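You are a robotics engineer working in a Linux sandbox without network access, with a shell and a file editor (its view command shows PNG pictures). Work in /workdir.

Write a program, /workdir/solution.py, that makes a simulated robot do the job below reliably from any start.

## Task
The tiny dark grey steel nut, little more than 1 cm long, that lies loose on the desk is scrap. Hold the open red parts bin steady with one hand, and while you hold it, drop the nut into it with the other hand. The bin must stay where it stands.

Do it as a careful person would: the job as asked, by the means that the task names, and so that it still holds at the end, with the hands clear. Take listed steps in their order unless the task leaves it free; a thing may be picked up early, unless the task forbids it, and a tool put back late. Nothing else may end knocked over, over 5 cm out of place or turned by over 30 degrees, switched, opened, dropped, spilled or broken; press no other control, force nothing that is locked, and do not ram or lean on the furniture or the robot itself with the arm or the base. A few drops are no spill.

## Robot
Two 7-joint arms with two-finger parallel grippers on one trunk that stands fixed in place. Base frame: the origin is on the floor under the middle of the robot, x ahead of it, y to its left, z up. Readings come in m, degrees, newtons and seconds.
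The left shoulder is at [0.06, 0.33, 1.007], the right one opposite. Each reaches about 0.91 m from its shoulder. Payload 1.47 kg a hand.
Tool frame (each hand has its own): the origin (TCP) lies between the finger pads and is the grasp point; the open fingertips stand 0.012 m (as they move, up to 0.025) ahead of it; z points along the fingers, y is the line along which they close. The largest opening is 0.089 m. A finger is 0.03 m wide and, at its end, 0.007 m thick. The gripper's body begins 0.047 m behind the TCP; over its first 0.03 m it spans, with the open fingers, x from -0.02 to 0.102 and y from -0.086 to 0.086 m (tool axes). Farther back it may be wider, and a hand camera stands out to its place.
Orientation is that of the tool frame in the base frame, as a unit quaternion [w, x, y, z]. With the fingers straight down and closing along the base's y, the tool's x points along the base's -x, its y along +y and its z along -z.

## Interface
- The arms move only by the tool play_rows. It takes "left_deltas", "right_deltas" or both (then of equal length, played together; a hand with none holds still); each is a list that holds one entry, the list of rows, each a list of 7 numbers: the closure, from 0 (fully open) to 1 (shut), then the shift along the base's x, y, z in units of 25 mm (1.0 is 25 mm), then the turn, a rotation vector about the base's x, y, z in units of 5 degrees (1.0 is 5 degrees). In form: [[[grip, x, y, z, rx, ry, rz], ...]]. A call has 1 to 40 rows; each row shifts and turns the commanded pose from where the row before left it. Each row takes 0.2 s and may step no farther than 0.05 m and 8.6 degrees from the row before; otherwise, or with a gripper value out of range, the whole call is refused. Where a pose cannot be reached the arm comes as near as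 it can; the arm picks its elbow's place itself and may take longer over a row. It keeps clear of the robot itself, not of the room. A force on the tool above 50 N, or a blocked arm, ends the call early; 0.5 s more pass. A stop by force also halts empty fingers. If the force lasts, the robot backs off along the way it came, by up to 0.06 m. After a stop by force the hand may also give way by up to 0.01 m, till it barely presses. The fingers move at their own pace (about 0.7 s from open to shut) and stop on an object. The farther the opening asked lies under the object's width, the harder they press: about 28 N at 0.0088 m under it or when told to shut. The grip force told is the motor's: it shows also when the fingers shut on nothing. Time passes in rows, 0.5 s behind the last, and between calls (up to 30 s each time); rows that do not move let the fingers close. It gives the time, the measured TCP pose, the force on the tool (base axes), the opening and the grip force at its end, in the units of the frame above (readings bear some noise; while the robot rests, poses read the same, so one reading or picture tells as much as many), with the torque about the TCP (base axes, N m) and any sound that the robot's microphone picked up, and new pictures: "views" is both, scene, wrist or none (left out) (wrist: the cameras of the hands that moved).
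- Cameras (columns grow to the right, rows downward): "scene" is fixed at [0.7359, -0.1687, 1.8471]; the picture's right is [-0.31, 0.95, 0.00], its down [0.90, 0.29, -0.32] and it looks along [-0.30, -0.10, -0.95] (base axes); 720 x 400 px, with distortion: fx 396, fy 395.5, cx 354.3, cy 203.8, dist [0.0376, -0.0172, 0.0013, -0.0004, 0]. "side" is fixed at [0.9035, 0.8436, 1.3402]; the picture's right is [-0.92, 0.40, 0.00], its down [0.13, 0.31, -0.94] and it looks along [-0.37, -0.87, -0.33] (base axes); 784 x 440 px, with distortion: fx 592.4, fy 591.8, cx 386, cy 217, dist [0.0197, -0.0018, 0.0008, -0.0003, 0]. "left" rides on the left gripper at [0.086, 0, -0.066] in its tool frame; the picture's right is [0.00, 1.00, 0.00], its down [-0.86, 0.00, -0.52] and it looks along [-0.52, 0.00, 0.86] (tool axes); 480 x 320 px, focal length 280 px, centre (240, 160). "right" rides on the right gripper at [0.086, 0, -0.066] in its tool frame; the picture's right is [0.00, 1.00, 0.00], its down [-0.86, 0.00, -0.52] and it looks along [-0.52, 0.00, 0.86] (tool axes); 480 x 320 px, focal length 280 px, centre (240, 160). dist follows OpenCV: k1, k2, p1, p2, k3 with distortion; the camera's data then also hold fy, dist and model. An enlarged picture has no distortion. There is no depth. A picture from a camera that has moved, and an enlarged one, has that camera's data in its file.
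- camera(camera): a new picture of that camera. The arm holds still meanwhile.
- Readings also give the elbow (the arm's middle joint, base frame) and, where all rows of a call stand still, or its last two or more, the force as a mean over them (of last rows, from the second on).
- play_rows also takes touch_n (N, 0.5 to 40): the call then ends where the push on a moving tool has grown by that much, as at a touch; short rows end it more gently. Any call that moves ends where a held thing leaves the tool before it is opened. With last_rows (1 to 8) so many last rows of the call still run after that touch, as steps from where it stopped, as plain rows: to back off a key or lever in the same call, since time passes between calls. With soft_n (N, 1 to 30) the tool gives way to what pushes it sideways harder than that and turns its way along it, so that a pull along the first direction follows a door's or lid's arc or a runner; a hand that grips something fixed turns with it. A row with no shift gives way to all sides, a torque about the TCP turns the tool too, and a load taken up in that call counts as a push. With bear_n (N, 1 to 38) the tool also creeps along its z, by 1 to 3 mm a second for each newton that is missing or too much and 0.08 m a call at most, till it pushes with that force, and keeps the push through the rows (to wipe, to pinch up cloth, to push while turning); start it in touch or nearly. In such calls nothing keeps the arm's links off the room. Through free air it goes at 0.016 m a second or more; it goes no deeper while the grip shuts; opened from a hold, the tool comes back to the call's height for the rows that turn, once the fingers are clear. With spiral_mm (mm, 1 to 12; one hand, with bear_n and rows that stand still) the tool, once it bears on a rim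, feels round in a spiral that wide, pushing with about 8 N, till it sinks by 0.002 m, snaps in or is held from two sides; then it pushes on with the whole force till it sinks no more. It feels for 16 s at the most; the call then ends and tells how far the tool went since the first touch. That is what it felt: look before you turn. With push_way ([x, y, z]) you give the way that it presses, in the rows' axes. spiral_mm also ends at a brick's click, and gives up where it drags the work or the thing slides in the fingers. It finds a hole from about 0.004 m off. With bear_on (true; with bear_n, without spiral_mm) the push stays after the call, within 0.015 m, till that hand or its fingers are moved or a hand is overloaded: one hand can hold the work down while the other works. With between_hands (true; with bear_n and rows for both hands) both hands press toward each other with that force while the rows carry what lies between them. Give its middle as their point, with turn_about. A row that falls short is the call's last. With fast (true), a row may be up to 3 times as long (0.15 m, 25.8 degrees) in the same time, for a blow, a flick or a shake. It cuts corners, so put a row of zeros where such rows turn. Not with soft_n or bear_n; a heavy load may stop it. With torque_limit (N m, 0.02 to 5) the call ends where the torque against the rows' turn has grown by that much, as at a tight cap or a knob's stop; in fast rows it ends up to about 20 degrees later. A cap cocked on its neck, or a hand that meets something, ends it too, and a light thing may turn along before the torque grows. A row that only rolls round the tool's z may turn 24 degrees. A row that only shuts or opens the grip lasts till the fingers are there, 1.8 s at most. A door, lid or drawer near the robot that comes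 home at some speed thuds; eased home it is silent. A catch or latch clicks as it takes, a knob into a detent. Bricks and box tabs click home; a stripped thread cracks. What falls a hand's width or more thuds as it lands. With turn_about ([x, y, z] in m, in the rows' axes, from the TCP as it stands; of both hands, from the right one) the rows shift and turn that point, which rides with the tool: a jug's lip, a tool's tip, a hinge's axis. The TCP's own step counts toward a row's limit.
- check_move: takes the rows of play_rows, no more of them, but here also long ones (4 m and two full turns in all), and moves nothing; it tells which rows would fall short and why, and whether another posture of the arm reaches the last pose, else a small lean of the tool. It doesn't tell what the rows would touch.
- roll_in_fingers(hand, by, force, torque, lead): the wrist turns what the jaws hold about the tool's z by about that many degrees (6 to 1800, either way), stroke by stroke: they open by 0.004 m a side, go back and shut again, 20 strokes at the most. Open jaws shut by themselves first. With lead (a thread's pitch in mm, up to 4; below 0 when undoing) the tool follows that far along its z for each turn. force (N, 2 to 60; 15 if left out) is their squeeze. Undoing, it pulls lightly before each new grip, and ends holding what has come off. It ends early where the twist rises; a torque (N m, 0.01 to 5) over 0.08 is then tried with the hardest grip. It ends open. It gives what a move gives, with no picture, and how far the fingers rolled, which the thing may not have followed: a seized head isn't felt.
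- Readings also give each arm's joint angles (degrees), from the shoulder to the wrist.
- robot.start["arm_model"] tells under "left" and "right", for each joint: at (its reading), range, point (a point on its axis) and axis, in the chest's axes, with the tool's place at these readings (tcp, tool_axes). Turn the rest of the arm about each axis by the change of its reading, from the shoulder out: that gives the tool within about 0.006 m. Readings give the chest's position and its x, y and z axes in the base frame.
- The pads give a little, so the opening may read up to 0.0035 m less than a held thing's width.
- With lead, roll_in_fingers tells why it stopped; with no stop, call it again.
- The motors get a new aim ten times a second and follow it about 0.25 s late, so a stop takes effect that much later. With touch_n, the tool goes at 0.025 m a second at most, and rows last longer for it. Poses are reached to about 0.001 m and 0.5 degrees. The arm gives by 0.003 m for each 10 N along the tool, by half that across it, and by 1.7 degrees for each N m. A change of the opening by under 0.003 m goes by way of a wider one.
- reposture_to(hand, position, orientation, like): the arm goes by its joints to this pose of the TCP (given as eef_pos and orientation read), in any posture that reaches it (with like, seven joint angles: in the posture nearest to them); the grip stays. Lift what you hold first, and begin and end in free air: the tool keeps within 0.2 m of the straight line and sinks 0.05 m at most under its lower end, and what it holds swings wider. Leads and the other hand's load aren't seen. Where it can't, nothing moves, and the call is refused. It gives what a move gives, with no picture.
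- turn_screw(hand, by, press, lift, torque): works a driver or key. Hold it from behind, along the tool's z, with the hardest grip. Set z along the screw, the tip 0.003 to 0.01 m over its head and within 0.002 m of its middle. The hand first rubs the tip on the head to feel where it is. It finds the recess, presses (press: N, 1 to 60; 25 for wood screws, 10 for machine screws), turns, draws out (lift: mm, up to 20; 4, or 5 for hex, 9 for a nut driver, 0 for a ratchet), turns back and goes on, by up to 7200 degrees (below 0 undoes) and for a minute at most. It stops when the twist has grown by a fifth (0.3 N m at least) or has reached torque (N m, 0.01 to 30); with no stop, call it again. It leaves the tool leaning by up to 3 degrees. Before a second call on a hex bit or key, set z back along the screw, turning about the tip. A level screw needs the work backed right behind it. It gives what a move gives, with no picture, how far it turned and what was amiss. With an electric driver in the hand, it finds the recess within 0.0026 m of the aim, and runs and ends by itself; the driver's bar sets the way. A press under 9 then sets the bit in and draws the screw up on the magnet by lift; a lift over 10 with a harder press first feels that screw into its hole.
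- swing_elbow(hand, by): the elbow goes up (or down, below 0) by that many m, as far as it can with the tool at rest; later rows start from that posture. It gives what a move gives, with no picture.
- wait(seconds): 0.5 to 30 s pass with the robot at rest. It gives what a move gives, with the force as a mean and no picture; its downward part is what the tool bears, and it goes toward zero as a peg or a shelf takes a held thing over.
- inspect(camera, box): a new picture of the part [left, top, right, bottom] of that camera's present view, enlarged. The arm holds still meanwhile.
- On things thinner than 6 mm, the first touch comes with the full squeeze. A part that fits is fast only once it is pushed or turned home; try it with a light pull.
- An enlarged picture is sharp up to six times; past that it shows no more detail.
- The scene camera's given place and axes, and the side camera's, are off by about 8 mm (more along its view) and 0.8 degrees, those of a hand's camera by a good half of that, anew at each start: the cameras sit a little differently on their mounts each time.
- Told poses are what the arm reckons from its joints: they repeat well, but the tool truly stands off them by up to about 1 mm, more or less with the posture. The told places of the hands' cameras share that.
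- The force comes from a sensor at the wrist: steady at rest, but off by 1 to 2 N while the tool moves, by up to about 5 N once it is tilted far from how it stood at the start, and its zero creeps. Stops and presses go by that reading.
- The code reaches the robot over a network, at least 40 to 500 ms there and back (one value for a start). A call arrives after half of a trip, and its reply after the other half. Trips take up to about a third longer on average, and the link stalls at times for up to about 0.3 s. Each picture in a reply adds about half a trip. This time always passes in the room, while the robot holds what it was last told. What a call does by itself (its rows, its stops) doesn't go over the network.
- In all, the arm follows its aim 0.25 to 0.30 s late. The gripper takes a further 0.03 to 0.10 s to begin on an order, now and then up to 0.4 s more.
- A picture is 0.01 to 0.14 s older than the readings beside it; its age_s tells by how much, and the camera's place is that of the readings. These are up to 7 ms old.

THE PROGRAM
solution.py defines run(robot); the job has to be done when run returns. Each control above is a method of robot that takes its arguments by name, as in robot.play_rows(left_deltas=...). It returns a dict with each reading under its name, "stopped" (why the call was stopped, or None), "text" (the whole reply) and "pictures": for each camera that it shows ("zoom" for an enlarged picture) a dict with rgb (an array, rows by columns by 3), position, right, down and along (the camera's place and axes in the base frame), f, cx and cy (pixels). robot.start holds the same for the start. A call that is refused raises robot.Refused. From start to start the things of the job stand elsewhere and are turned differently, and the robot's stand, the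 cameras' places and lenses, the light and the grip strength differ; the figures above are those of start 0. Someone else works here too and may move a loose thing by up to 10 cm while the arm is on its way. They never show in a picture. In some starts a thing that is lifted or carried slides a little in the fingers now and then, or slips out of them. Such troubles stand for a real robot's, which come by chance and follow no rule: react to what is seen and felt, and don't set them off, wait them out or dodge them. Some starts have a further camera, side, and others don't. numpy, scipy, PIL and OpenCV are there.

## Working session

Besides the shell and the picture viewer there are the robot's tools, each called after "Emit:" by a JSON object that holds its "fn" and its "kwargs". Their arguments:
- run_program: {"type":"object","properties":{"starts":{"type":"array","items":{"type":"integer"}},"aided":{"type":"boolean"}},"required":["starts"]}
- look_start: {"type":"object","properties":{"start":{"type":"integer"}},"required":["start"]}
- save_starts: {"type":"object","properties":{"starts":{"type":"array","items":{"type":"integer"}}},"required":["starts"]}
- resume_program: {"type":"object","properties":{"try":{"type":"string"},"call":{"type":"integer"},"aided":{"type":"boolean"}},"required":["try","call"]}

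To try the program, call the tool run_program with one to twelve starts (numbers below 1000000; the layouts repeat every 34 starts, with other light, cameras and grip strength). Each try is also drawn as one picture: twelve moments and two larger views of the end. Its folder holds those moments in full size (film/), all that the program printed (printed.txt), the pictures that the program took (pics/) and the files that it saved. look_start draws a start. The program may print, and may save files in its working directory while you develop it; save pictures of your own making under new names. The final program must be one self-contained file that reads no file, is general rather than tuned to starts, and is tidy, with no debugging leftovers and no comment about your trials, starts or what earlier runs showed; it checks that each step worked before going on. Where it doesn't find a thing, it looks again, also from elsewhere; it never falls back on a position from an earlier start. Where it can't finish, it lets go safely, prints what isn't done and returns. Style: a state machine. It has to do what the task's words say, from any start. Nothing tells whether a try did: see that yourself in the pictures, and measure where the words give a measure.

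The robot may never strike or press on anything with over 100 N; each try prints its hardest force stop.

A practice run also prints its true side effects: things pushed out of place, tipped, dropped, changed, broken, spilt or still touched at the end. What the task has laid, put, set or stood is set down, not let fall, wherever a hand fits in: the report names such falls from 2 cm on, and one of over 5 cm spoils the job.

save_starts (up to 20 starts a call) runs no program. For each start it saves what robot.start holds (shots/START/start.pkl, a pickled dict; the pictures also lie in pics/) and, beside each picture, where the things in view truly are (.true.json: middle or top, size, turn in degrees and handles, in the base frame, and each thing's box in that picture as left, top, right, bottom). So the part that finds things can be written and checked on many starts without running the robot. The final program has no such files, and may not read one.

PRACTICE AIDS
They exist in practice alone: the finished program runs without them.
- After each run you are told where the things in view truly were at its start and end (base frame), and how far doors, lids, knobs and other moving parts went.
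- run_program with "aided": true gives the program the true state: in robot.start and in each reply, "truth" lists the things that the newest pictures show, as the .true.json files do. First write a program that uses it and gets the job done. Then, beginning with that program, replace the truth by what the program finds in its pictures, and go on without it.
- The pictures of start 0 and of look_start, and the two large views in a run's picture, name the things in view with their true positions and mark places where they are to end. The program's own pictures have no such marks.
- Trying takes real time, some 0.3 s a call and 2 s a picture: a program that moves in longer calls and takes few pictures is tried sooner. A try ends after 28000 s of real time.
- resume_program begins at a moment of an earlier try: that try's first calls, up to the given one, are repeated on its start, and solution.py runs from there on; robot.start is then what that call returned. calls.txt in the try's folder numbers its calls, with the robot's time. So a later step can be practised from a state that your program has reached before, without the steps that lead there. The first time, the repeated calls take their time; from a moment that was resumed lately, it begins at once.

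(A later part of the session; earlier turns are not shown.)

```bash
cd /workdir && cat src/c_nut.py src/d_camera.py src/e_arm.py
```

```text
# ---------------------------------------------------------------- the desk and the nut

BOX_EDGES = np.array([(a, b) for a, b in itertools.combinations(itertools.product((-1, 1), repeat=3), 2)
                      if np.count_nonzero(np.subtract(a, b)) == 1], float)


def seen_edges(view, pose, size):
    """The edges that the camera sees of a box standing at the pose: their end pixels and their axes."""
    half = np.array(size) / 2
    eye = to_local(pose, view.origin) - half * UP
    edges = BOX_EDGES[(BOX_EDGES.mean(1) * eye > half).any(1)]
    return view.project(to_base(pose, (edges + UP) * half)), np.argmax(edges[:, 1] - edges[:, 0], -1)


def log_colours(view, blur):
    return np.log(cv2.GaussianBlur(view.rgb, (0, 0), blur) + 15)


def desk_mask(view, anchor):
    """Pixels that look like the bare desk top, whose colour is read around the anchor point."""
    rgb = cv2.GaussianBlur(view.rgb, (0, 0), 0.8)
    grey = rgb.mean(-1)
    hue = rgb / (rgb.sum(-1, keepdims=True) + 1)
    near = np.linalg.norm(view.on_level(view.pixels()[::4, ::4], anchor[2]) - anchor, axis=-1) < 0.25
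    near &= ~view.hidden[::4, ::4] & (hue[::4, ::4].max(-1) < 0.42)
    if near.sum() < 30:
        return np.zeros_like(view.hidden)
    bright = near & (grey[::4, ::4] > 0.8 * np.percentile(grey[::4, ::4][near], 90))
    level, tint = np.median(grey[::4, ::4][bright]), np.median(hue[::4, ::4][bright], 0)
    alike = (grey > 0.58 * level) & (np.abs(hue - tint).max(-1) < 0.03) & ~view.hidden
    labels, count = ndimage.label(cv2.morphologyEx(alike.astype(np.uint8), cv2.MORPH_OPEN, disc(1)))
    votes = np.bincount(labels[::4, ::4][bright], minlength=count + 1)
    votes[0] = 0
    return (votes > 0.12 * max(1, votes.max()))[labels]


def find_specks(view, surface, level):
    """Nut-sized spots that stand free on a plain surface, as (score, point), best first.
    Steel mirrors the room, so a spot may be darker or brighter than what it lies on."""
    if not surface.any():
        return []
    rows, columns = np.nonzero(surface)
    ranges = np.linalg.norm(view.on_level(np.stack([columns, rows], -1)[::50], level) - view.origin, axis=-1)
    span = view.f[0] * NUT_LENGTH / np.percentile(ranges, 10)
    colours = log_colours(view, 0.6)
    backdrop = np.log(cv2.medianBlur(view.rgb.astype(np.uint8), int(3 * span + 2) | 1) + 15.0)
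    oddness = np.abs(colours - backdrop).mean(-1)
    enclosed = cv2.morphologyEx(surface.astype(np.uint8), cv2.MORPH_CLOSE, np.ones((int(2 * span) | 1,) * 2)) > 0
    masks = [((oddness > threshold) & enclosed).astype(np.uint8) for threshold in (0.10, 0.18, 0.3)]
    found = []
    for mask in masks + [cv2.morphologyEx(masks[0], cv2.MORPH_CLOSE, disc(span / 6))]:
        _, labels, stats, middles = cv2.connectedComponentsWithStats(mask)
        for i in np.nonzero((stats[:, 4] >= max(4, span ** 2 / 40)) & (stats[:, 4] < 4 * span ** 2))[0]:
            point = view.on_level(middles[i], level + NUT_HEIGHT / 2) - UP * NUT_HEIGHT / 2
            found.append((speck_score(view, surface, colours, labels == i, point), point))
    return distinct([item for item in found if item[0] > 0.1], 0.015)


def speck_score(view, surface, colours, blob, point):
    """0 to 1: how well a blob matches the nut in size, shape, greyness and clear surroundings."""
    pixels = np.argwhere(blob)[:, ::-1].astype(np.float32)
    corners = [seen_edges(view, np.append(point, yaw), (NUT_LENGTH, NUT_WIDTH, NUT_BLOCK))[0].reshape(-1, 2)
               for yaw in np.arange(4) * np.pi / 4]
    outlines = [cv2.convexHull(points.astype(np.float32)) for points in corners]
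    area = np.mean([cv2.contourArea(o) for o in outlines])
    length = np.mean([max(cv2.minAreaRect(o)[1]) for o in outlines])
    turns = np.arange(32) * np.pi / 16
    ring = pixels.mean(0) + (0.85 * length + 2) * np.stack([np.cos(turns), np.sin(turns)], -1)
    ring = ring[sample(view.hidden, ring) < 0.01]
    if area < 3 or len(ring) < 12 or not view.inside(pixels, 2).all():
        return 0.0
    size = np.log(len(pixels) / (area + length))
    stretch = np.log((max(cv2.minAreaRect(pixels)[1]) + 1) / (length + 0.7))
    around = sample(colours, ring)
    ground = np.median(around, 0)
    clear = np.mean((sample(surface, ring) > 0.5) & (np.abs(around - ground).mean(-1) < 0.2))
    contrast = np.percentile(np.abs(colours[blob] - ground).mean(-1), 75)
    if clear < 0.5 or np.ptp(colours[blob].mean(0)) > max(0.5, np.ptp(ground)):
        return 0.0
    return float(np.exp(-(size / 0.8) ** 2 - (stretch / 0.45) ** 2) * clear ** 2 * min(1.0, contrast / 0.4))


def distinct(found, apart):
    """The best of each group of (score, point) that lie close together, best first."""
    kept = []
    for score, point in sorted(found, key=lambda item: -item[0]):
        if all(np.linalg.norm(point[:2] - other[:2]) > apart for _, other in kept):
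            kept.append((score, point))
    return kept


def raised_specks(views, level):
    """Spots that two views both show a little above the desk, lying on some flat thing."""
    heights = np.arange(0.008, 0.06, 0.0005)[:, None]
    sight_lines = [[(score, view.on_level(view.project(point + UP * NUT_HEIGHT / 2), level + heights))
                    for score, point in find_specks(view, ~view.hidden, level + 0.02)] for view in views]
    found = []
    for (first_score, first), (second_score, second) in itertools.product(*sight_lines):
        apart = np.linalg.norm(first - second, axis=-1)
        nearest = np.argmin(apart)
        if apart[nearest] < 0.004 and 0 < nearest < len(heights) - 1:
            found.append((first_score * second_score, second[nearest] - UP * NUT_HEIGHT / 2))
    return distinct(found, 0.015)


def fit_nut(view, point, yaws=np.radians(np.arange(0, 180, 7.5))):
    """The nut's pose (x, y, z, yaw) near a point, from the edges of its block, and how clear those are (0 to 1)."""
    scale = view.f[0] / np.linalg.norm(point - view.origin)
    reach = max(1.0, 0.0003 * scale)
    colours = log_colours(view, 0.6 * reach)

    def match(pose, size, shifts=np.zeros((1, 2))):
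        """For each shift in the picture: the evidence for a block there, and its edges' clearness."""
        ends, axes = seen_edges(view, pose, size)
        sides = ends[:, 1] - ends[:, 0]
        at = ends[:, :1] + sides[:, None] * np.linspace(0.1, 0.9, 8)[:, None] + shifts[:, None, None]
        across = unit(sides)[:, None, ::-1] * [reach, -reach]
        before, step, after = np.diff([sample(colours, at + k * across) for k in (-3, -1, 1, 3)], axis=0)
        shadow_slope = np.where(np.abs(before) < np.abs(after), before, after)
        steps = np.tanh(10 * (step - shadow_slope))
        strengths = np.abs((steps * (1 - sample(view.hidden, at))[..., None]).mean(2)).mean(-1)
        lengths = np.linalg.norm(sides, axis=-1)
        clearness = [np.average(strengths[:, axes == axis], 1, lengths[axes == axis]) for axis in (0, 1)]
        return (strengths - 0.25) @ lengths, np.min(clearness, 0)

    offsets = np.arange(-0.004, 0.0041, 0.0004) * scale
    shifts = combinations(offsets, offsets).T
    nudges = np.array([[0.0004, 0, 0, 0], [0, 0.0004, 0, 0], [0, 0, 0, 0.08]])
    fits = []
    for size in NUT_RESTING:
        evidence = np.array([match(np.append(point, yaw), size, shifts)[0] for yaw in yaws])
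        turn_index, shift_index = np.unravel_index(np.argmax(evidence), evidence.shape)
        coarse = np.append(view.on_level(view.project(point) + shifts[shift_index], point[2]), yaws[turn_index])
        result = minimize(lambda p: -match(coarse + p @ nudges, size)[0][0], np.zeros(3), method="Nelder-Mead",
                          options={"initial_simplex": np.eye(4, 3), "xatol": 0.05, "fatol": 0.1})
        pose = coarse + result.x @ nudges
        fits.append((-result.fun, pose, match(pose, size)[1][0]))
    return max(fits, key=lambda fit: fit[0])[1:]


def specks_in_bin(view, pose):
    """Nut-sized spots on the part of the bin's floor that the view shows."""
    rim = np.abs(to_local(pose, view.on_level(view.pixels(), pose[2] + BIN_HEIGHT)))
    inside = (rim[..., 0] < HALF_W - WALL) & (rim[..., 1] < HALF_L - WALL) & ~view.hidden
    return [(score, point) for score, point in find_specks(view, inside, pose[2] + WALL) if over_bin(pose, point)]


class Clutter:
    """A map of where the desk ends or has something on it, apart from the bin and the nut."""
    CELL, HEIGHT = 0.0025, 0.035
    CORNER, SHAPE = np.array([0.1, -0.9]), (720, 480)

    def __init__(self):
        self.seen, self.bare = np.zeros(self.SHAPE, bool), np.zeros(self.SHAPE, bool)
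        self.distance = np.ones(self.SHAPE, np.float32)
        self.level = USUAL_DESK_HEIGHT

    def add(self, view, pose, centre):
        """Enter what a view of the bin or the nut, at that centre, shows. Unseen cells count as their nearest seen one."""
        self.level = pose[2]
        places = self.CORNER + np.indices(self.SHAPE)[::-1].transpose(1, 2, 0) * self.CELL
        cells = np.dstack([places, np.full(self.SHAPE, self.level)])
        pixels = view.project(cells)
        seen = view.inside(pixels, 3) & (sample(ndimage.binary_dilation(view.hidden, iterations=4), pixels) == 0)
        seen &= np.linalg.norm(cells - centre, axis=-1) < 0.45
        seen[seen] = ray_gaps(pose, BIN_HULL, view.origin, unit(cells[seen] - view.origin)) > 0.012
        bare = (sample(desk_mask(view, centre), pixels) > 0.5) | (np.linalg.norm(cells - centre, axis=-1) < 0.011)
        self.bare[seen] = ndimage.binary_closing(bare | ~seen, iterations=1, border_value=1)[seen]
        self.seen |= seen
        nearest = ndimage.distance_transform_edt(~self.seen, return_distances=False, return_indices=True)
        self.distance = ndimage.distance_transform_edt(self.bare[tuple(nearest)]).astype(np.float32) * self.CELL

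    def distance_at(self, points):
        return sample(self.distance, (points[..., :2] - self.CORNER) / self.CELL)

    def gap(self, balls):
        """The least distance between each set of balls and whatever lies there."""
        above = np.maximum(balls[..., 2] - self.level - self.HEIGHT, 0)
        return (np.hypot(self.distance_at(balls), above) - balls[..., 3]).min(-1)


# ---------------------------------------------------------------- the hand cameras

def tip_ahead(opening):
    """How far the fingertips stand ahead of the TCP: they ride on a swinging linkage."""
    return np.sqrt(0.055 ** 2 - (opening / 2 - 0.009) ** 2) - 0.0299


def finger_edges(opening):
    """Points on the fingers' outline as the hand camera sees it (tool frame), each with
    a second point a little farther along its edge and a third one inside the finger."""
    tip, pad = tip_ahead(opening), opening / 2
    edges = [((0.0151, pad + 0.0032, tip - 0.0009), (0.0151, pad + 0.0058, tip - 0.0009)),
             ((0.016, pad + 0.0068, tip - 0.005), (0.016, pad + 0.0068, tip - 0.016)),
             ((0.010, pad, tip - 0.0008), (-0.010, pad, tip - 0.0008)),
             ((-0.0143, pad, tip - 0.006), (-0.0143, pad, tip - 0.020))]
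    points = []
    for side, (a, b), share in itertools.product((1, -1), np.array(edges), np.linspace(0, 1, 6)):
        on_edge = a + share * (b - a)
        points.append(np.array([on_edge, on_edge + 0.05 * (b - a), (0.012, pad + 0.003, tip - 0.012)]) * [1, side, 1])
    return np.array(points)


def finger_blocks(opening):
    """Corners of boxes that cover the fingers and their links (tool frame)."""
    tip, pad = tip_ahead(opening), opening / 2
    ranges = [((-0.016, 0.016), (pad, pad + 0.007), (tip - 0.042, tip)),
              ((-0.015, 0.015), (pad, pad + 0.013), (tip - 0.045, tip - 0.011)),
              ((-0.018, 0.018), (pad - 0.002, pad + 0.022), (tip - 0.058, tip - 0.036))]
    return [np.array(list(itertools.product(*r))) * [1, side, 1] for r in ranges for side in (1, -1)]


class HandCamera:
    """A wrist camera. It sits a little off its told place; the fingers in its pictures show by how much."""

    def __init__(self):
        self.shift, self.roll = np.zeros(3), 0.0
        self.open_hand_pictures = []

    @staticmethod
    def _project(view, tool, points, shift, roll):
        turned = (tool[0] + (points - shift) @ tool[1].T - view.origin) @ view.axes.T @ yaw_matrix(roll)
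        return turned[..., :2] / turned[..., 2:] * view.f + view.centre

    def calibrate(self, picture, tool, opening):
        """Fit the camera's offset to the outline of the wide open fingers, over all such pictures so far."""
        view = View(picture)
        self.open_hand_pictures.append(np.sqrt(cv2.GaussianBlur(view.rgb.max(-1), (0, 0), 0.6)))
        image = np.mean(self.open_hand_pictures, 0)
        edges = finger_edges(opening)
        pixels = self._project(view, tool, edges, np.zeros(3), 0.0)
        normals = unit(pixels[:, 1] - pixels[:, 0])[:, ::-1] * [1, -1]
        normals *= np.sign(np.sum(normals * (pixels[:, 0] - pixels[:, 2]), -1, keepdims=True))

        def rise(at, normal):
            return sample(image, at + normal) - sample(image, at - normal)

        sideways, ahead = np.arange(-0.011, 0.0111, 0.0008), np.arange(-0.018, 0.0181, 0.0012)
        shifts = np.stack(np.meshgrid(sideways, sideways, ahead), -1).reshape(-1, 1, 3) @ view.axes @ tool[1]
        scores = np.clip(rise(self._project(view, tool, edges[:, 0], shifts, 0.0), 1.6 * normals), -1, 2).mean(1)
        fit = np.append(shifts[np.argmax(scores), 0], 0.0)
        for span in (3.0, 2.0):
            across = np.linspace(-span, span, 25)
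            at = self._project(view, tool, edges[:, 0], fit[:3], fit[3])
            rises = rise(at[:, None] + across[:, None] * normals[:, None], 0.7 * normals[:, None])
            weights = np.maximum(rises - 0.6 * rises.max(1, keepdims=True), 0) + 1e-9
            seen = at + normals * ((weights @ across) / weights.sum(1))[:, None]
            trust = np.clip(rises.max(1), 0, 1)

            def residuals(p):
                off = np.sum((self._project(view, tool, edges[:, 0], p[:3], p[3]) - seen) * normals, -1)
                return np.append(trust * off, p[3] / 0.02)
            result = least_squares(residuals, fit, loss="soft_l1", f_scale=0.3, x_scale=[1e-3, 1e-3, 1e-3, 1e-2])
            fit = result.x
        good = np.mean((trust > 0.4) & (np.abs(result.fun[:-1]) < 0.8)) > 0.7
        self.dbg = (fit, result.fun[:-1] / np.maximum(trust, 0.05), trust)
        if good:
            self.shift, self.roll = fit[:3], fit[3]
        return good

    def view(self, picture, tool, opening):
        """The picture as a View with the mount's offset applied and the fingers masked."""
        view = View(picture)
        view.origin = view.origin + tool[1] @ self.shift
        view.axes = yaw_matrix(self.roll).T @ view.axes
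        mask = np.zeros(view.hidden.shape, np.uint8)
        for block in finger_blocks(opening):
            corners = view.project(tool[0] + block @ tool[1].T).round().astype(np.int32)
            cv2.fillConvexPoly(mask, cv2.convexHull(corners), 1)
        view.hidden = cv2.dilate(mask, disc(view.f[0] / 140)) > 0
        return view


# ---------------------------------------------------------------- the arms' geometry

def turn(vectors):
    return Rotation.from_rotvec(vectors).as_matrix()


def orientation(heading, lean=0.0, bank=0.0):
    """Tool axes with the fingers down and the camera toward the heading. Lean swings the
    fingers toward the heading, bank swings them to its left."""
    angles = np.stack(np.broadcast_arrays(heading, -np.asarray(lean), np.pi + np.asarray(bank)), -1)
    return Rotation.from_euler("ZYX", angles).as_matrix()


def combinations(*choices):
    return np.array(list(itertools.product(*choices)), float).T


def shortfall(value, wanted):
    """0 where the value is as large as wanted, growing to 1 as it falls to zero."""
    return np.maximum(1 - value / wanted, 0) ** 2


def finger_balls(opening):
    """Balls (x, y, z, radius in the tool frame) that fill out the fingers."""
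    tip, pad = tip_ahead(opening), opening / 2
    balls = [(x, pad + 0.0035, tip - back, 0.004) for x in (-0.012, 0, 0.012) for back in (0.004, 0.010)]
    balls += [(x, pad + 0.006, tip - back, 0.007) for x in (-0.010, 0.010) for back in (0.019, 0.030)]
    return np.concatenate([np.array(balls) * [1, side, 1, 1] for side in (1, -1)])


def palm_balls(opening):
    """Balls that fill out the rest of the hand: links, body, camera and wrist."""
    tip, pad = tip_ahead(opening), opening / 2
    knuckle = np.interp(opening, (0.0, 0.027, 0.089), (0.052, 0.064, 0.086))
    paired = [(x, pad + 0.011, tip - 0.045, 0.010) for x in (-0.008, 0.008)]
    paired += [(0, pad + 0.026, tip - 0.062, 0.012), (0, knuckle - 0.009, tip - 0.073, 0.011)]
    paired += [(x, y, -0.059, 0.015) for x in (-0.011, 0.011) for y in (0.012, 0.037)]
    paired += [(0, 0.025, -0.085, 0.031), (0, 0.020, -0.115, 0.035), (0, 0.012, -0.142, 0.039)]
    single = [(-0.042, 0, -0.092, 0.021), (-0.042, 0, -0.111, 0.021), (0.092, 0, -0.084, 0.023),
              (0.068, 0, -0.104, 0.012), (0.050, 0, -0.118, 0.012)]
    single += [(0, 0, z, 0.047) for z in (-0.17, -0.21, -0.25)]
    return np.concatenate([paired, np.array(paired) * [1, -1, 1, 1], single])


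def place_balls(balls, positions, rotations):
    """The tool-frame balls at each of several tool poses, in the base frame."""
    centres = positions[:, None] + balls[:, :3] @ rotations.transpose(0, 2, 1)
    return np.concatenate([centres, np.broadcast_to(balls[:, 3:], centres.shape[:2] + (1,))], -1)


def hand_balls(opening, positions, rotations):
    return place_balls(np.concatenate([finger_balls(opening), palm_balls(opening)]), positions, rotations)


def gap_to_bin(balls, pose):
    """The least distance between each set of balls and the bin's walls."""
    local = to_local(pose, balls[..., :3]).astype(np.float32)
    gaps = [np.linalg.norm(np.maximum(np.abs(local - middle.astype(np.float32)) - half.astype(np.float32), 0), axis=-1)
            for middle, half in BIN_OBSTACLE]
    return (np.min(gaps, 0) - balls[..., 3]).min(-1)


def gap_between(balls, others):
    """The least distance between each set of balls and one other set."""
    flat = balls.reshape(-1, 4)
    return ((cdist(flat[:, :3], others[:, :3]) - others[:, 3]).min(1) - flat[:, 3]).reshape(balls.shape[:-1]).min(-1)


class Arm:
    """Kinematics of one arm, for many postures at a time. Angles in radians."""

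    def __init__(self, start, side):
        model = start["arm_model"][side]
        chest, frame = np.array(start["chest position"]), np.array(start["chest axes"])
        self.reference = np.radians(model["at"])
        self.limits = np.radians(model["range"])
        self.points = chest + np.array(model["point"]) @ frame
        self.axes = unit(np.array(model["axis"]) @ frame)
        self.tcp = chest + np.array(model["tcp"]) @ frame
        self.tool = Rotation.from_matrix((np.array(model["tool_axes"]) @ frame).T).as_matrix()
        self.shoulder = self.points[1]
        self.length = np.linalg.norm(np.diff(self.points[[1, 3, 5]], axis=0), axis=-1).sum()

    def forward(self, joints):
        """TCP positions, tool axes, and the joints' places and axes."""
        rotation, shift = np.tile(np.eye(3), (len(joints), 1, 1)), np.zeros((len(joints), 3))
        points, axes = [], []
        for point, axis, angles in zip(self.points, self.axes, (joints - self.reference).T):
            points.append(rotation @ point + shift)
            axes.append(rotation @ axis)
            rotation = rotation @ turn(angles[:, None] * axis)
            shift = points[-1] - rotation @ point
        return rotation @ self.tcp + shift, rotation @ self.tool, np.stack(points, 1), np.stack(axes, 1)

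    def bearing(self, points):
        return np.arctan2(points[..., 1] - self.shoulder[1], points[..., 0] - self.shoulder[0])

    def may_reach(self, positions, rotations):
        """A quick test that rules out poses far beyond the arm's length."""
        return np.linalg.norm(positions - WRIST_LENGTH * rotations[..., 2] - self.shoulder, axis=-1) < self.length + 0.08

    def inverse(self, positions, rotations):
        """Joints with the elbow straight up for each pose, and whether they reach it within their ranges."""
        joints = np.tile(np.radians([0.0, 35.0, 0.0, 110.0, 0.0, 60.0, 0.0]), (len(positions), 1))
        joints[:, 0] = np.sign(self.axes[0, 2]) * self.bearing(positions - WRIST_LENGTH * rotations[..., 2])
        _, seed, _, axes = self.forward(joints)
        joints[:, 6] = np.arctan2(np.sum(np.cross(seed[..., 0], rotations[..., 0]) * axes[:, 6], -1),
                                  np.sum(seed[..., 0] * rotations[..., 0], -1))
        low, high = (self.limits + JOINT_MARGIN * np.array([1, -1])).T
        reached, open_cases = np.zeros(len(joints), bool), np.arange(len(joints))
        for _ in range(30):
            position, rotation, points, axes = self.forward(joints[open_cases])
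            twist = Rotation.from_matrix(rotations[open_cases] @ rotation.transpose(0, 2, 1)).as_rotvec()
            error = np.concatenate([positions[open_cases] - position, 0.3 * twist], -1)
            jacobian = np.concatenate([np.cross(axes, position[:, None] - points), 0.3 * axes], -1)
            jacobian[:, 2] = 0
            normal = jacobian.transpose(0, 2, 1) @ jacobian + 2e-5 * np.eye(6)
            step = (jacobian @ np.linalg.solve(normal, error[..., None]))[..., 0]
            joints[open_cases] += step * np.minimum(1, 0.35 / (np.abs(step).max(1, keepdims=True) + 1e-9))
            joints[:, :6] = np.clip(joints[:, :6], low[:6], high[:6])
            close = np.linalg.norm(error, axis=-1) < 3e-4
            reached[open_cases[close]] = True
            open_cases = open_cases[~close]
            if not len(open_cases):
                break
        joints[:, 6] = wrap(joints[:, 6])
        return joints, reached & (joints[:, 6] > low[6]) & (joints[:, 6] < high[6]) & (self.slack(joints) > 0.001)

    def slack(self, joints):
        """How much farther the wrist could go from the shoulder."""
        points = self.forward(joints)[2]
        return self.length - np.linalg.norm(points[:, 5] - points[:, 1], axis=-1)

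    def strain(self, joints):
        """A cost for postures that are nearly stretched or have a much turned wrist."""
        return 1.5 * shortfall(self.slack(joints), 0.03) + shortfall(np.pi - np.abs(joints[:, 6]), 0.9) + 0.3 * joints[:, 4] ** 2

    def link_balls(self, joints):
        """Balls that fill out the upper arm, the forearm and the wrist."""
        _, _, points, axes = self.forward(joints)
        shoulder, elbow, wrist = points[:, 1], points[:, 3], points[:, 5]
        balls = [(shoulder + (elbow - shoulder) * share, 0.075) for share in (0.0, 0.33, 0.66, 1.0)]
        balls += [(elbow + (wrist - elbow) * share, 0.062) for share in (0.2, 0.4, 0.6, 0.8)]
        balls += [(wrist + axes[:, 5] * aside, 0.05) for aside in (-0.025, 0.025)]
        return np.stack([np.column_stack([centre, np.full(len(joints), radius)]) for centre, radius in balls], 1)

    def balls(self, joints, opening):
        return np.concatenate([hand_balls(opening, *self.forward(joints)[:2]), self.link_balls(joints)], 1)
```

```bash
cd /workdir && cat src/f_plan.py src/g_hand.py
```

```text
# ---------------------------------------------------------------- choosing poses

class Options:
    """Candidate tool poses with a cost each, narrowed down step by step."""

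    def __init__(self, **columns):
        self.__dict__.update(columns)

    def __len__(self):
        return len(self.cost)

    def __getitem__(self, which):
        return Options(**{name: column[which] for name, column in self.__dict__.items()})

    def best_first(self, count=None):
        return self[np.argsort(self.cost)[:count]]

    def backed(self, distance):
        """The TCP positions that far back along the fingers."""
        return self.position - distance * self.rotation[..., 2]

    def within_reach(self, arm, back=0.0):
        """Those that the arm reaches, also from that far back along the fingers."""
        kept = self[arm.may_reach(self.position, self.rotation)]
        if len(kept):
            kept.joints, there = arm.inverse(kept.position, kept.rotation)
            kept.entry, before = arm.inverse(kept.backed(back), kept.rotation) if back else (kept.joints, there)
            kept.cost = kept.cost + arm.strain(kept.joints)
            kept = kept[there & before & (np.abs(kept.entry - kept.joints).max(1) < 1.5)]
        return kept

    def clear_of(self, gaps, least, wanted, weight=1.0):
        """Those with the least gap needed, at a cost where it is smaller than wanted."""
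        self.cost = self.cost + weight * shortfall(gaps - least, wanted - least)
        return self[gaps > least]

    def clear_of_bin(self, pose, balls, backs, least, wanted, weight=1.0):
        kept = self
        kept.bin_gap = np.full(len(kept), np.inf)
        for back in backs:
            kept.bin_gap = np.minimum(kept.bin_gap, gap_to_bin(place_balls(balls, kept.backed(back), kept.rotation), pose))
            kept = kept[kept.bin_gap > least]
        return kept.clear_of(kept.bin_gap, least, wanted, weight)

    def clear_of_arm(self, arm, opening, others):
        if not len(self) or others is None:
            return self
        gaps = [gap_between(arm.balls(joints, opening), others) for joints in (self.joints, self.entry)]
        return self.clear_of(np.min(gaps, 0), ARM_GAP, 0.07, 3.0)


def look_options(arm, target, distance, others, past=None):
    """Poses from which the hand camera has the target in the middle of its picture, past the walls of that bin."""
    swing, lean = combinations(np.radians(np.arange(-90, 91, 15)), np.radians([0, 15, 30, 45, 55, 65]))
    rotation = orientation(arm.bearing(target) + swing, lean)
    position = target - rotation @ (CAMERA_PLACE + distance * CAMERA_AXIS)
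    options = Options(position=position, rotation=rotation, cost=0.4 * swing ** 2 + 2 * (lean - np.radians(28)) ** 2)
    if past is not None:
        options.cost += 0.6 * shortfall(ray_gaps(past, BIN_OBSTACLE, target, rotation @ CAMERA_AXIS) + 0.02, 0.04)
    return options.within_reach(arm).clear_of_arm(arm, FULL_OPENING, others).best_first()


def hold_pose(pose, wall, along, facing, lean):
    """The tool pinching a long wall of the bin from above."""
    rotation = orientation(pose[3] + facing * np.pi / 2, lean)
    place = np.stack(np.broadcast_arrays(wall * (HALF_W - WALL / 2), along, BIN_HEIGHT - HOLD_DEPTH), -1)
    return to_base(pose, place) - tip_ahead(WALL) * rotation[..., 2], rotation


def hold_options(arm, pose):
    grips = combinations((-1, 1), BETWEEN_RIBS, (-1, 1), np.radians([-25, -15, 0, 15, 25, 35]))
    position, rotation = hold_pose(pose, *grips)
    options = Options(position=position, rotation=rotation, grip=grips.T, cost=1.5 * grips[3] ** 2)
    options = options.clear_of_bin(pose, palm_balls(HOLD_OPENING), (0.0,), 0.004, 0.008)
    return options.within_reach(arm, HOLD_APPROACH)


def drop_options(arm, pose):
    """Poses with the fingertips low over the bin's floor and the hand clear of its walls."""
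    across, along, height, quarter, lean, bank = combinations(
        (-0.03, -0.015, 0, 0.015, 0.03), np.linspace(-0.075, 0.075, 7), (0.012, 0.026, 0.040, 0.075, 0.12),
        np.arange(4), np.radians([-15, 0, 15, 30]), np.radians([-20, -10, 0, 10, 20]))
    rotation = orientation(pose[3] + quarter * np.pi / 2, lean, bank)
    tips = to_base(pose, np.stack([across, along, WALL + height], -1))
    cost = 30 * height + 4 * (height > 0.045) + 1.5 * (lean ** 2 + bank ** 2) + 5 * np.abs(across) + 2 * np.abs(along)
    options = Options(position=tips - tip_ahead(NUT_OPENING) * rotation[..., 2], rotation=rotation, cost=cost, height=height)
    options = options[arm.may_reach(options.position, options.rotation) & over_bin(pose, tips - DROP_APPROACH * rotation[..., 2], -0.015)]
    balls = np.concatenate([finger_balls(NUT_OPENING)[::3], palm_balls(NUT_OPENING)])
    options = options.clear_of_bin(pose, balls, np.arange(0, DROP_APPROACH, 0.025), 0.009, 0.022, 1.5)
    return options.within_reach(arm, DROP_APPROACH).best_first()


def fall_risk(points, pose, clutter, shoulder):
    """How hard it would be to fetch the nut again from below each of these points."""
    distance, away = away_from_bin(pose, points)
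    at_wall = distance < 0.035
    facing = np.sum(away * unit((shoulder - points) * LEVEL), -1)
    room = clutter.distance_at(points + 0.04 * away * at_wall[..., None])
    return (distance > 0) * (at_wall * (3 - 2 * facing) + shortfall(room, 0.04) * (1 + 3 * at_wall))


def carry_options(arm, joints, drops, pose, clutter, others):
    """The drops, each by way of several gates outside the bin's walls, and by none. Their
    cost includes the way there, which should lead over bare desk and squarely across a wall."""
    gates = [(side * (HALF_W + BESIDE_BIN), along, 0) for side in (-1, 1) for along in (-0.08, 0, 0.08)]
    gates += [(across, side * (HALF_L + BESIDE_BIN), 0) for side in (-1, 1) for across in (-0.04, 0, 0.04)]
    which, gate = combinations(range(len(drops)), range(len(gates) + 1)).astype(int)
    options = drops[which]
    ahead = tip_ahead(NUT_WIDTH) * options.rotation[..., 2]
    over = options.backed(DROP_APPROACH) + ahead
    outside = to_base(pose, gates)[gate - 1] * LEVEL + over * UP
    start = np.where((gate > 0)[:, None], outside, over)
    options.entry, reached = arm.inverse(start - ahead, options.rotation)
    shares = np.linspace(0, 1, 50)[:, None]
    positions, rotations = arm.forward((joints + shares * (options.entry - joints)[:, None]).reshape(-1, 7))[:2]
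    arcs = (positions + tip_ahead(NUT_WIDTH) * rotations[..., 2]).reshape(len(options), -1, 3)
    for way, weight in ((arcs, 25), (start[:, None] + shares * (over - start)[:, None], 12)):
        lengths = np.linalg.norm(np.diff(way, axis=1), axis=-1)
        options.cost = options.cost + np.sum(lengths * (1 + weight * fall_risk(way[:, 1:], pose, clutter, arm.shoulder)), 1)
    options.cost += 0.25 * np.abs(options.entry - joints).max(1)
    return options[reached].clear_of_arm(arm, NUT_OPENING, others).best_first()


def pick_pose(nut, heading, lean, slide):
    """The tool with its fingertips on the desk and the lowest part of its pads at the nut,
    or that far past it toward the heading."""
    rotation = orientation(heading, lean)
    slope = np.maximum(np.tan(np.abs(lean)), 1e-6)
    side = np.where(lean < 0, -1.0, 1.0)
    inset = side * (np.minimum(NUT_BLOCK / slope, 2 * FINGER_HALF_WIDTH) - NUT_BLOCK * slope) / 2 - slide
    corner = np.stack(np.broadcast_arrays(-side * FINGER_HALF_WIDTH, 0.0, tip_ahead(NUT_OPENING)), -1)
    forward = np.stack(np.broadcast_arrays(np.cos(heading), np.sin(heading), 0.0), -1)
    return nut[:3] - inset[..., None] * forward - (rotation @ corner[..., None])[..., 0], rotation


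def pick_options(arm, nut, pose, clutter=None, others=None):
    """Grips of the nut: square to it, centred and upright where reach and room allow."""
    skew, lean, slide = combinations(np.radians(np.arange(0, 360, 5)), PICK_LEANS, (-0.011, 0, 0.011))
    pinch = np.column_stack([nut[3] + skew, lean, slide])
    cost = (2.5 * np.sin(2 * skew) ** 2 + 0.4 * np.sin(skew) ** 2 + 2.5 * lean ** 2 + 0.5 * (lean != 0) + 0.8 * (lean < 0)
            + 0.8 * (slide != 0) + 0.15 * np.abs(wrap(nut[3] + skew - arm.bearing(nut))))
    position, rotation = pick_pose(nut, *pinch.T)
    options = Options(position=position, rotation=rotation, cost=cost, pinch=pinch)[(slide == 0) | (lean == 0)]
    balls = np.concatenate([finger_balls(NUT_OPENING), palm_balls(NUT_OPENING)])
    options = options.clear_of_bin(pose, balls, np.arange(0, PICK_APPROACH, 0.025), 0.003, 0.025, 3.0)
    if clutter is not None and len(options):
        gaps = [clutter.gap(place_balls(balls, options.backed(back), options.rotation)) for back in (0.0, 0.02)]
        options.cost += 6 * shortfall(np.min(gaps, 0) + 0.004, 0.016)
        for spot in (options.position + options.rotation @ CAMERA_PLACE, options.backed(PICK_APPROACH)):
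            options.cost += 0.5 * shortfall(clutter.distance_at(spot), 0.02)
    options = options.within_reach(arm, PICK_APPROACH)
    if len(options):
        options = options.clear_of(gap_to_bin(arm.link_balls(options.joints), pose), 0.005, 0.03)
    return options.clear_of_arm(arm, NUT_OPENING, others).best_first()


def rake_options(arm, nut, pose, clutter, others):
    """Poses with the shut fingers tilted toward the bin's wall and their low edge over the desk, as
    far behind the nut as the wall allows. "further" is how far they may feel their way on toward it."""
    away = away_from_bin(pose, nut[:3])[1]
    side, lean, bank = combinations((-1, 1), np.radians([-25, -12, 0, 12, 25, 35]), np.radians([32, 38, 45]))
    rotation = orientation(np.arctan2(away[1], away[0]) + side * np.pi / 2, lean, side * bank)
    edge = np.column_stack([-0.009 * np.sign(lean), -0.007 * side, np.full(len(side), tip_ahead(0))])
    position = nut[:3] + HOVER * UP - (rotation @ edge[..., None])[..., 0]
    balls = np.concatenate([finger_balls(0), palm_balls(0)])
    room = gap_to_bin(place_balls(balls, position + BESIDE_BIN * away - HOVER * UP, rotation), pose) - BESIDE_BIN
    behind = np.minimum(room - 0.006, 0.010)
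    options = Options(position=position - behind[:, None] * away, rotation=rotation, further=np.minimum(0.010 - behind, 0.010),
                      cost=200 * (0.010 - behind) + 4 * lean ** 2)
    lowered = place_balls(balls, options.position - HOVER * UP + 0.02 * away, rotation)
    palm = lowered[:, len(finger_balls(0)):]
    options.cost += 6 * shortfall(clutter.gap(lowered) + 0.004, 0.016)
    options = options[((palm[..., 2] - palm[..., 3]).min(1) > nut[2] + 0.006) & (behind > -0.016)]
    return options.within_reach(arm, PICK_APPROACH).clear_of_arm(arm, 0.0, others).best_first()


def rank_holds(holder, dropper, pose, nut):
    """The holder's options, each with the cost of the best drop and pick that it leaves room for."""
    holds, drops = hold_options(holder, pose), drop_options(dropper, pose)
    if not len(holds) or not len(drops):
        return holds[:0]
    drops = drops[np.unique(np.geomspace(1, len(drops), 500).astype(int) - 1)]
    drop_balls = dropper.balls(drops.joints, NUT_OPENING)[:, len(finger_balls(0)):]
    picks = pick_options(dropper, nut, pose)[:60] if nut is not None else []
    for i, balls in enumerate(holder.balls(holds.joints, HOLD_OPENING)[:, len(finger_balls(0)):]):
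        gaps = gap_between(drop_balls, balls) - ARM_GAP
        holds.cost[i] += np.min(np.where(gaps > 0.005, drops.cost + 3 * shortfall(gaps, 0.05), np.inf))
        if len(picks):
            gaps = gap_between(dropper.balls(picks.entry, FULL_OPENING), balls) - ARM_GAP
            holds.cost[i] += np.min(picks.cost + 3 * shortfall(gaps, 0.12) + OUT_OF_REACH * (gaps < 0))
        elif nut is not None:
            holds.cost[i] += OUT_OF_REACH + 100 * np.linalg.norm(nut[:3] - dropper.shoulder)
    return holds[np.isfinite(holds.cost)].best_first()


# ---------------------------------------------------------------- moving a hand

ROW_TIME, ROW_SHIFT, ROW_TURN, MOST_ROWS = 0.2, 0.025, np.radians(5), 40


class Halted(Exception):
    """A move did not get where it was to go."""


class Hand:
    """One arm with its gripper and camera."""

    def __init__(self, robot, side, readings):
        self.robot, self.side, self.readings = robot, side, readings
        self.arm = Arm(robot.start, side)
        self.camera = HandCamera()
        self.asked = FULL_OPENING
        self.camera.calibrate(robot.start["pictures"][side], self.pose, self.opening)

    def read(self, name):
        return np.array(self.readings[f"{self.side}_{name}"], float)

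    @property
    def pose(self):
        return self.read("eef_pos"), Rotation.from_quat(np.roll(self.read("orientation"), -1)).as_matrix()

    @property
    def joints(self):
        return np.radians(self.read("joint angles"))

    @property
    def opening(self):
        return float(self.read("opening"))

    @property
    def fingertips(self):
        position, rotation = self.pose
        return position + tip_ahead(self.opening) * rotation[:, 2]

    def balls(self):
        return self.arm.balls(self.joints[None], self.opening)[0]

    def call(self, control, **arguments):
        reply = getattr(self.robot, control)(**arguments)
        self.readings.update({name: value for name, value in reply.items() if name.startswith(("left_", "right_"))})
        return reply

    def deltas(self, steps):
        closure = float(np.clip(1 - self.asked / FULL_OPENING, 0, 1))
        return {f"{self.side}_deltas": [[[closure, *map(float, step)] for step in steps]]}

    def play(self, steps, **options):
        """Play the steps and let the arm settle. Returns why it was stopped, if it was."""
        steps = list(steps) + [np.zeros(6)] * 2
        for first in range(0, len(steps), MOST_ROWS):
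            stopped = self.call("play_rows", **self.deltas(steps[first:first + MOST_ROWS]), **options)["stopped"]
            if stopped:
                return stopped
        return None

    def set_opening(self, opening):
        self.asked = opening
        self.play([np.zeros(6)])

    @staticmethod
    def steps_along(path, speed, eased=True):
        """Rows for a path, which gives tool poses for shares from 0 to 1."""
        def steps(shares):
            positions, rotations = path(shares)
            turns = Rotation.from_matrix(rotations[1:] @ rotations[:-1].transpose(0, 2, 1)).as_rotvec()
            return np.diff(positions, axis=0), turns

        shifts, turns = (np.linalg.norm(part, axis=-1).max() * 20 for part in steps(np.linspace(0, 1, 21)))
        count = max(shifts / (speed * ROW_TIME), turns / np.radians(7)) * (1.5 if eased else 1)
        shares = np.linspace(0, 1, max(1, int(np.ceil(count))) + 1)
        shifts, turns = steps(shares ** 2 * (3 - 2 * shares) if eased else shares)
        return np.hstack([shifts / ROW_SHIFT, turns / ROW_TURN])

    def line_to(self, position, rotation):
        start, axes = self.pose
        twist = Rotation.from_matrix(rotation @ axes.T).as_rotvec()
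        return lambda shares: (start + shares[:, None] * (position - start), turn(shares[:, None] * twist) @ axes)

    def arc_to(self, joints):
        """The path that the tool takes when all joints turn evenly."""
        first = self.joints
        offset = self.pose[0] - self.arm.forward(first[None])[0][0]

        def path(shares):
            positions, rotations = self.arm.forward(first + shares[:, None] * (joints - first))[:2]
            return positions + (1 - shares[:, None]) * offset, rotations
        return path

    def can_follow(self, path):
        steps = self.steps_along(path, 0.2, eased=False)[:MOST_ROWS]
        return "fall short" not in self.robot.check_move(**self.deltas(steps))["text"]

    def follow(self, path, speed, **options):
        goal = path(np.ones(1))[0][0]
        stopped = self.play(self.steps_along(path, speed, eased=not options), **options)
        missed = np.linalg.norm(self.pose[0] - goal)
        if missed > 0.006 or stopped and missed > 0.002:
            raise Halted(stopped or f"the {self.side} hand fell short by {missed:.3f} m")

    def move(self, position, rotation=None, speed=0.12, **options):
        self.follow(self.line_to(position, self.pose[1] if rotation is None else rotation), speed, **options)

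    def back_off(self, distance, speed=0.12):
        position, rotation = self.pose
        self.move(position - distance * rotation[:, 2], speed=speed)

    def feel(self, shift):
        """Go that way slowly until something is felt. Returns whether something was."""
        position, rotation = self.pose
        steps = self.steps_along(self.line_to(position + shift, rotation), 0.006, eased=False)
        return self.play(steps, touch_n=3.0) is not None

    def reposture(self, joints):
        positions, rotations = self.arm.forward(joints[None])[:2]
        quaternion = np.roll(Rotation.from_matrix(rotations[0]).as_quat(), 1)
        try:
            self.call("reposture_to", hand=self.side, position=positions[0].tolist(),
                      orientation=quaternion.tolist(), like=np.degrees(joints).tolist())
        except self.robot.Refused:
            self.follow(self.arc_to(joints), 0.2)
        self.play([])
        if np.linalg.norm(self.pose[0] - positions[0]) > 0.01:
            raise Halted(f"the {self.side} arm did not reach its posture")

    def look(self):
        picture = self.robot.camera(camera=self.side)["pictures"][self.side]
        if self.opening > FULL_OPENING - 0.002:
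            self.camera.calibrate(picture, self.pose, self.opening)
        return self.camera.view(picture, self.pose, self.opening)

    def look_closely(self, view, point, size):
        """An enlarged picture of a patch that size around the point."""
        box = box_around(view, point, size)
        picture = self.robot.inspect(camera=self.side, box=box)["pictures"]["zoom"]
        return self.camera.view(picture, self.pose, self.opening)


def box_around(view, point, size):
    half = np.array([view.width / view.height, 1]) * max(
        view.height / 12, min(size / 2 * view.f[0] / np.linalg.norm(point - view.origin), view.height / 2 - 1))
    middle = np.clip(view.project(point), half, [view.width, view.height] - half)
    return [int(round(value)) for value in (*(middle - half), *(middle + half))]
```

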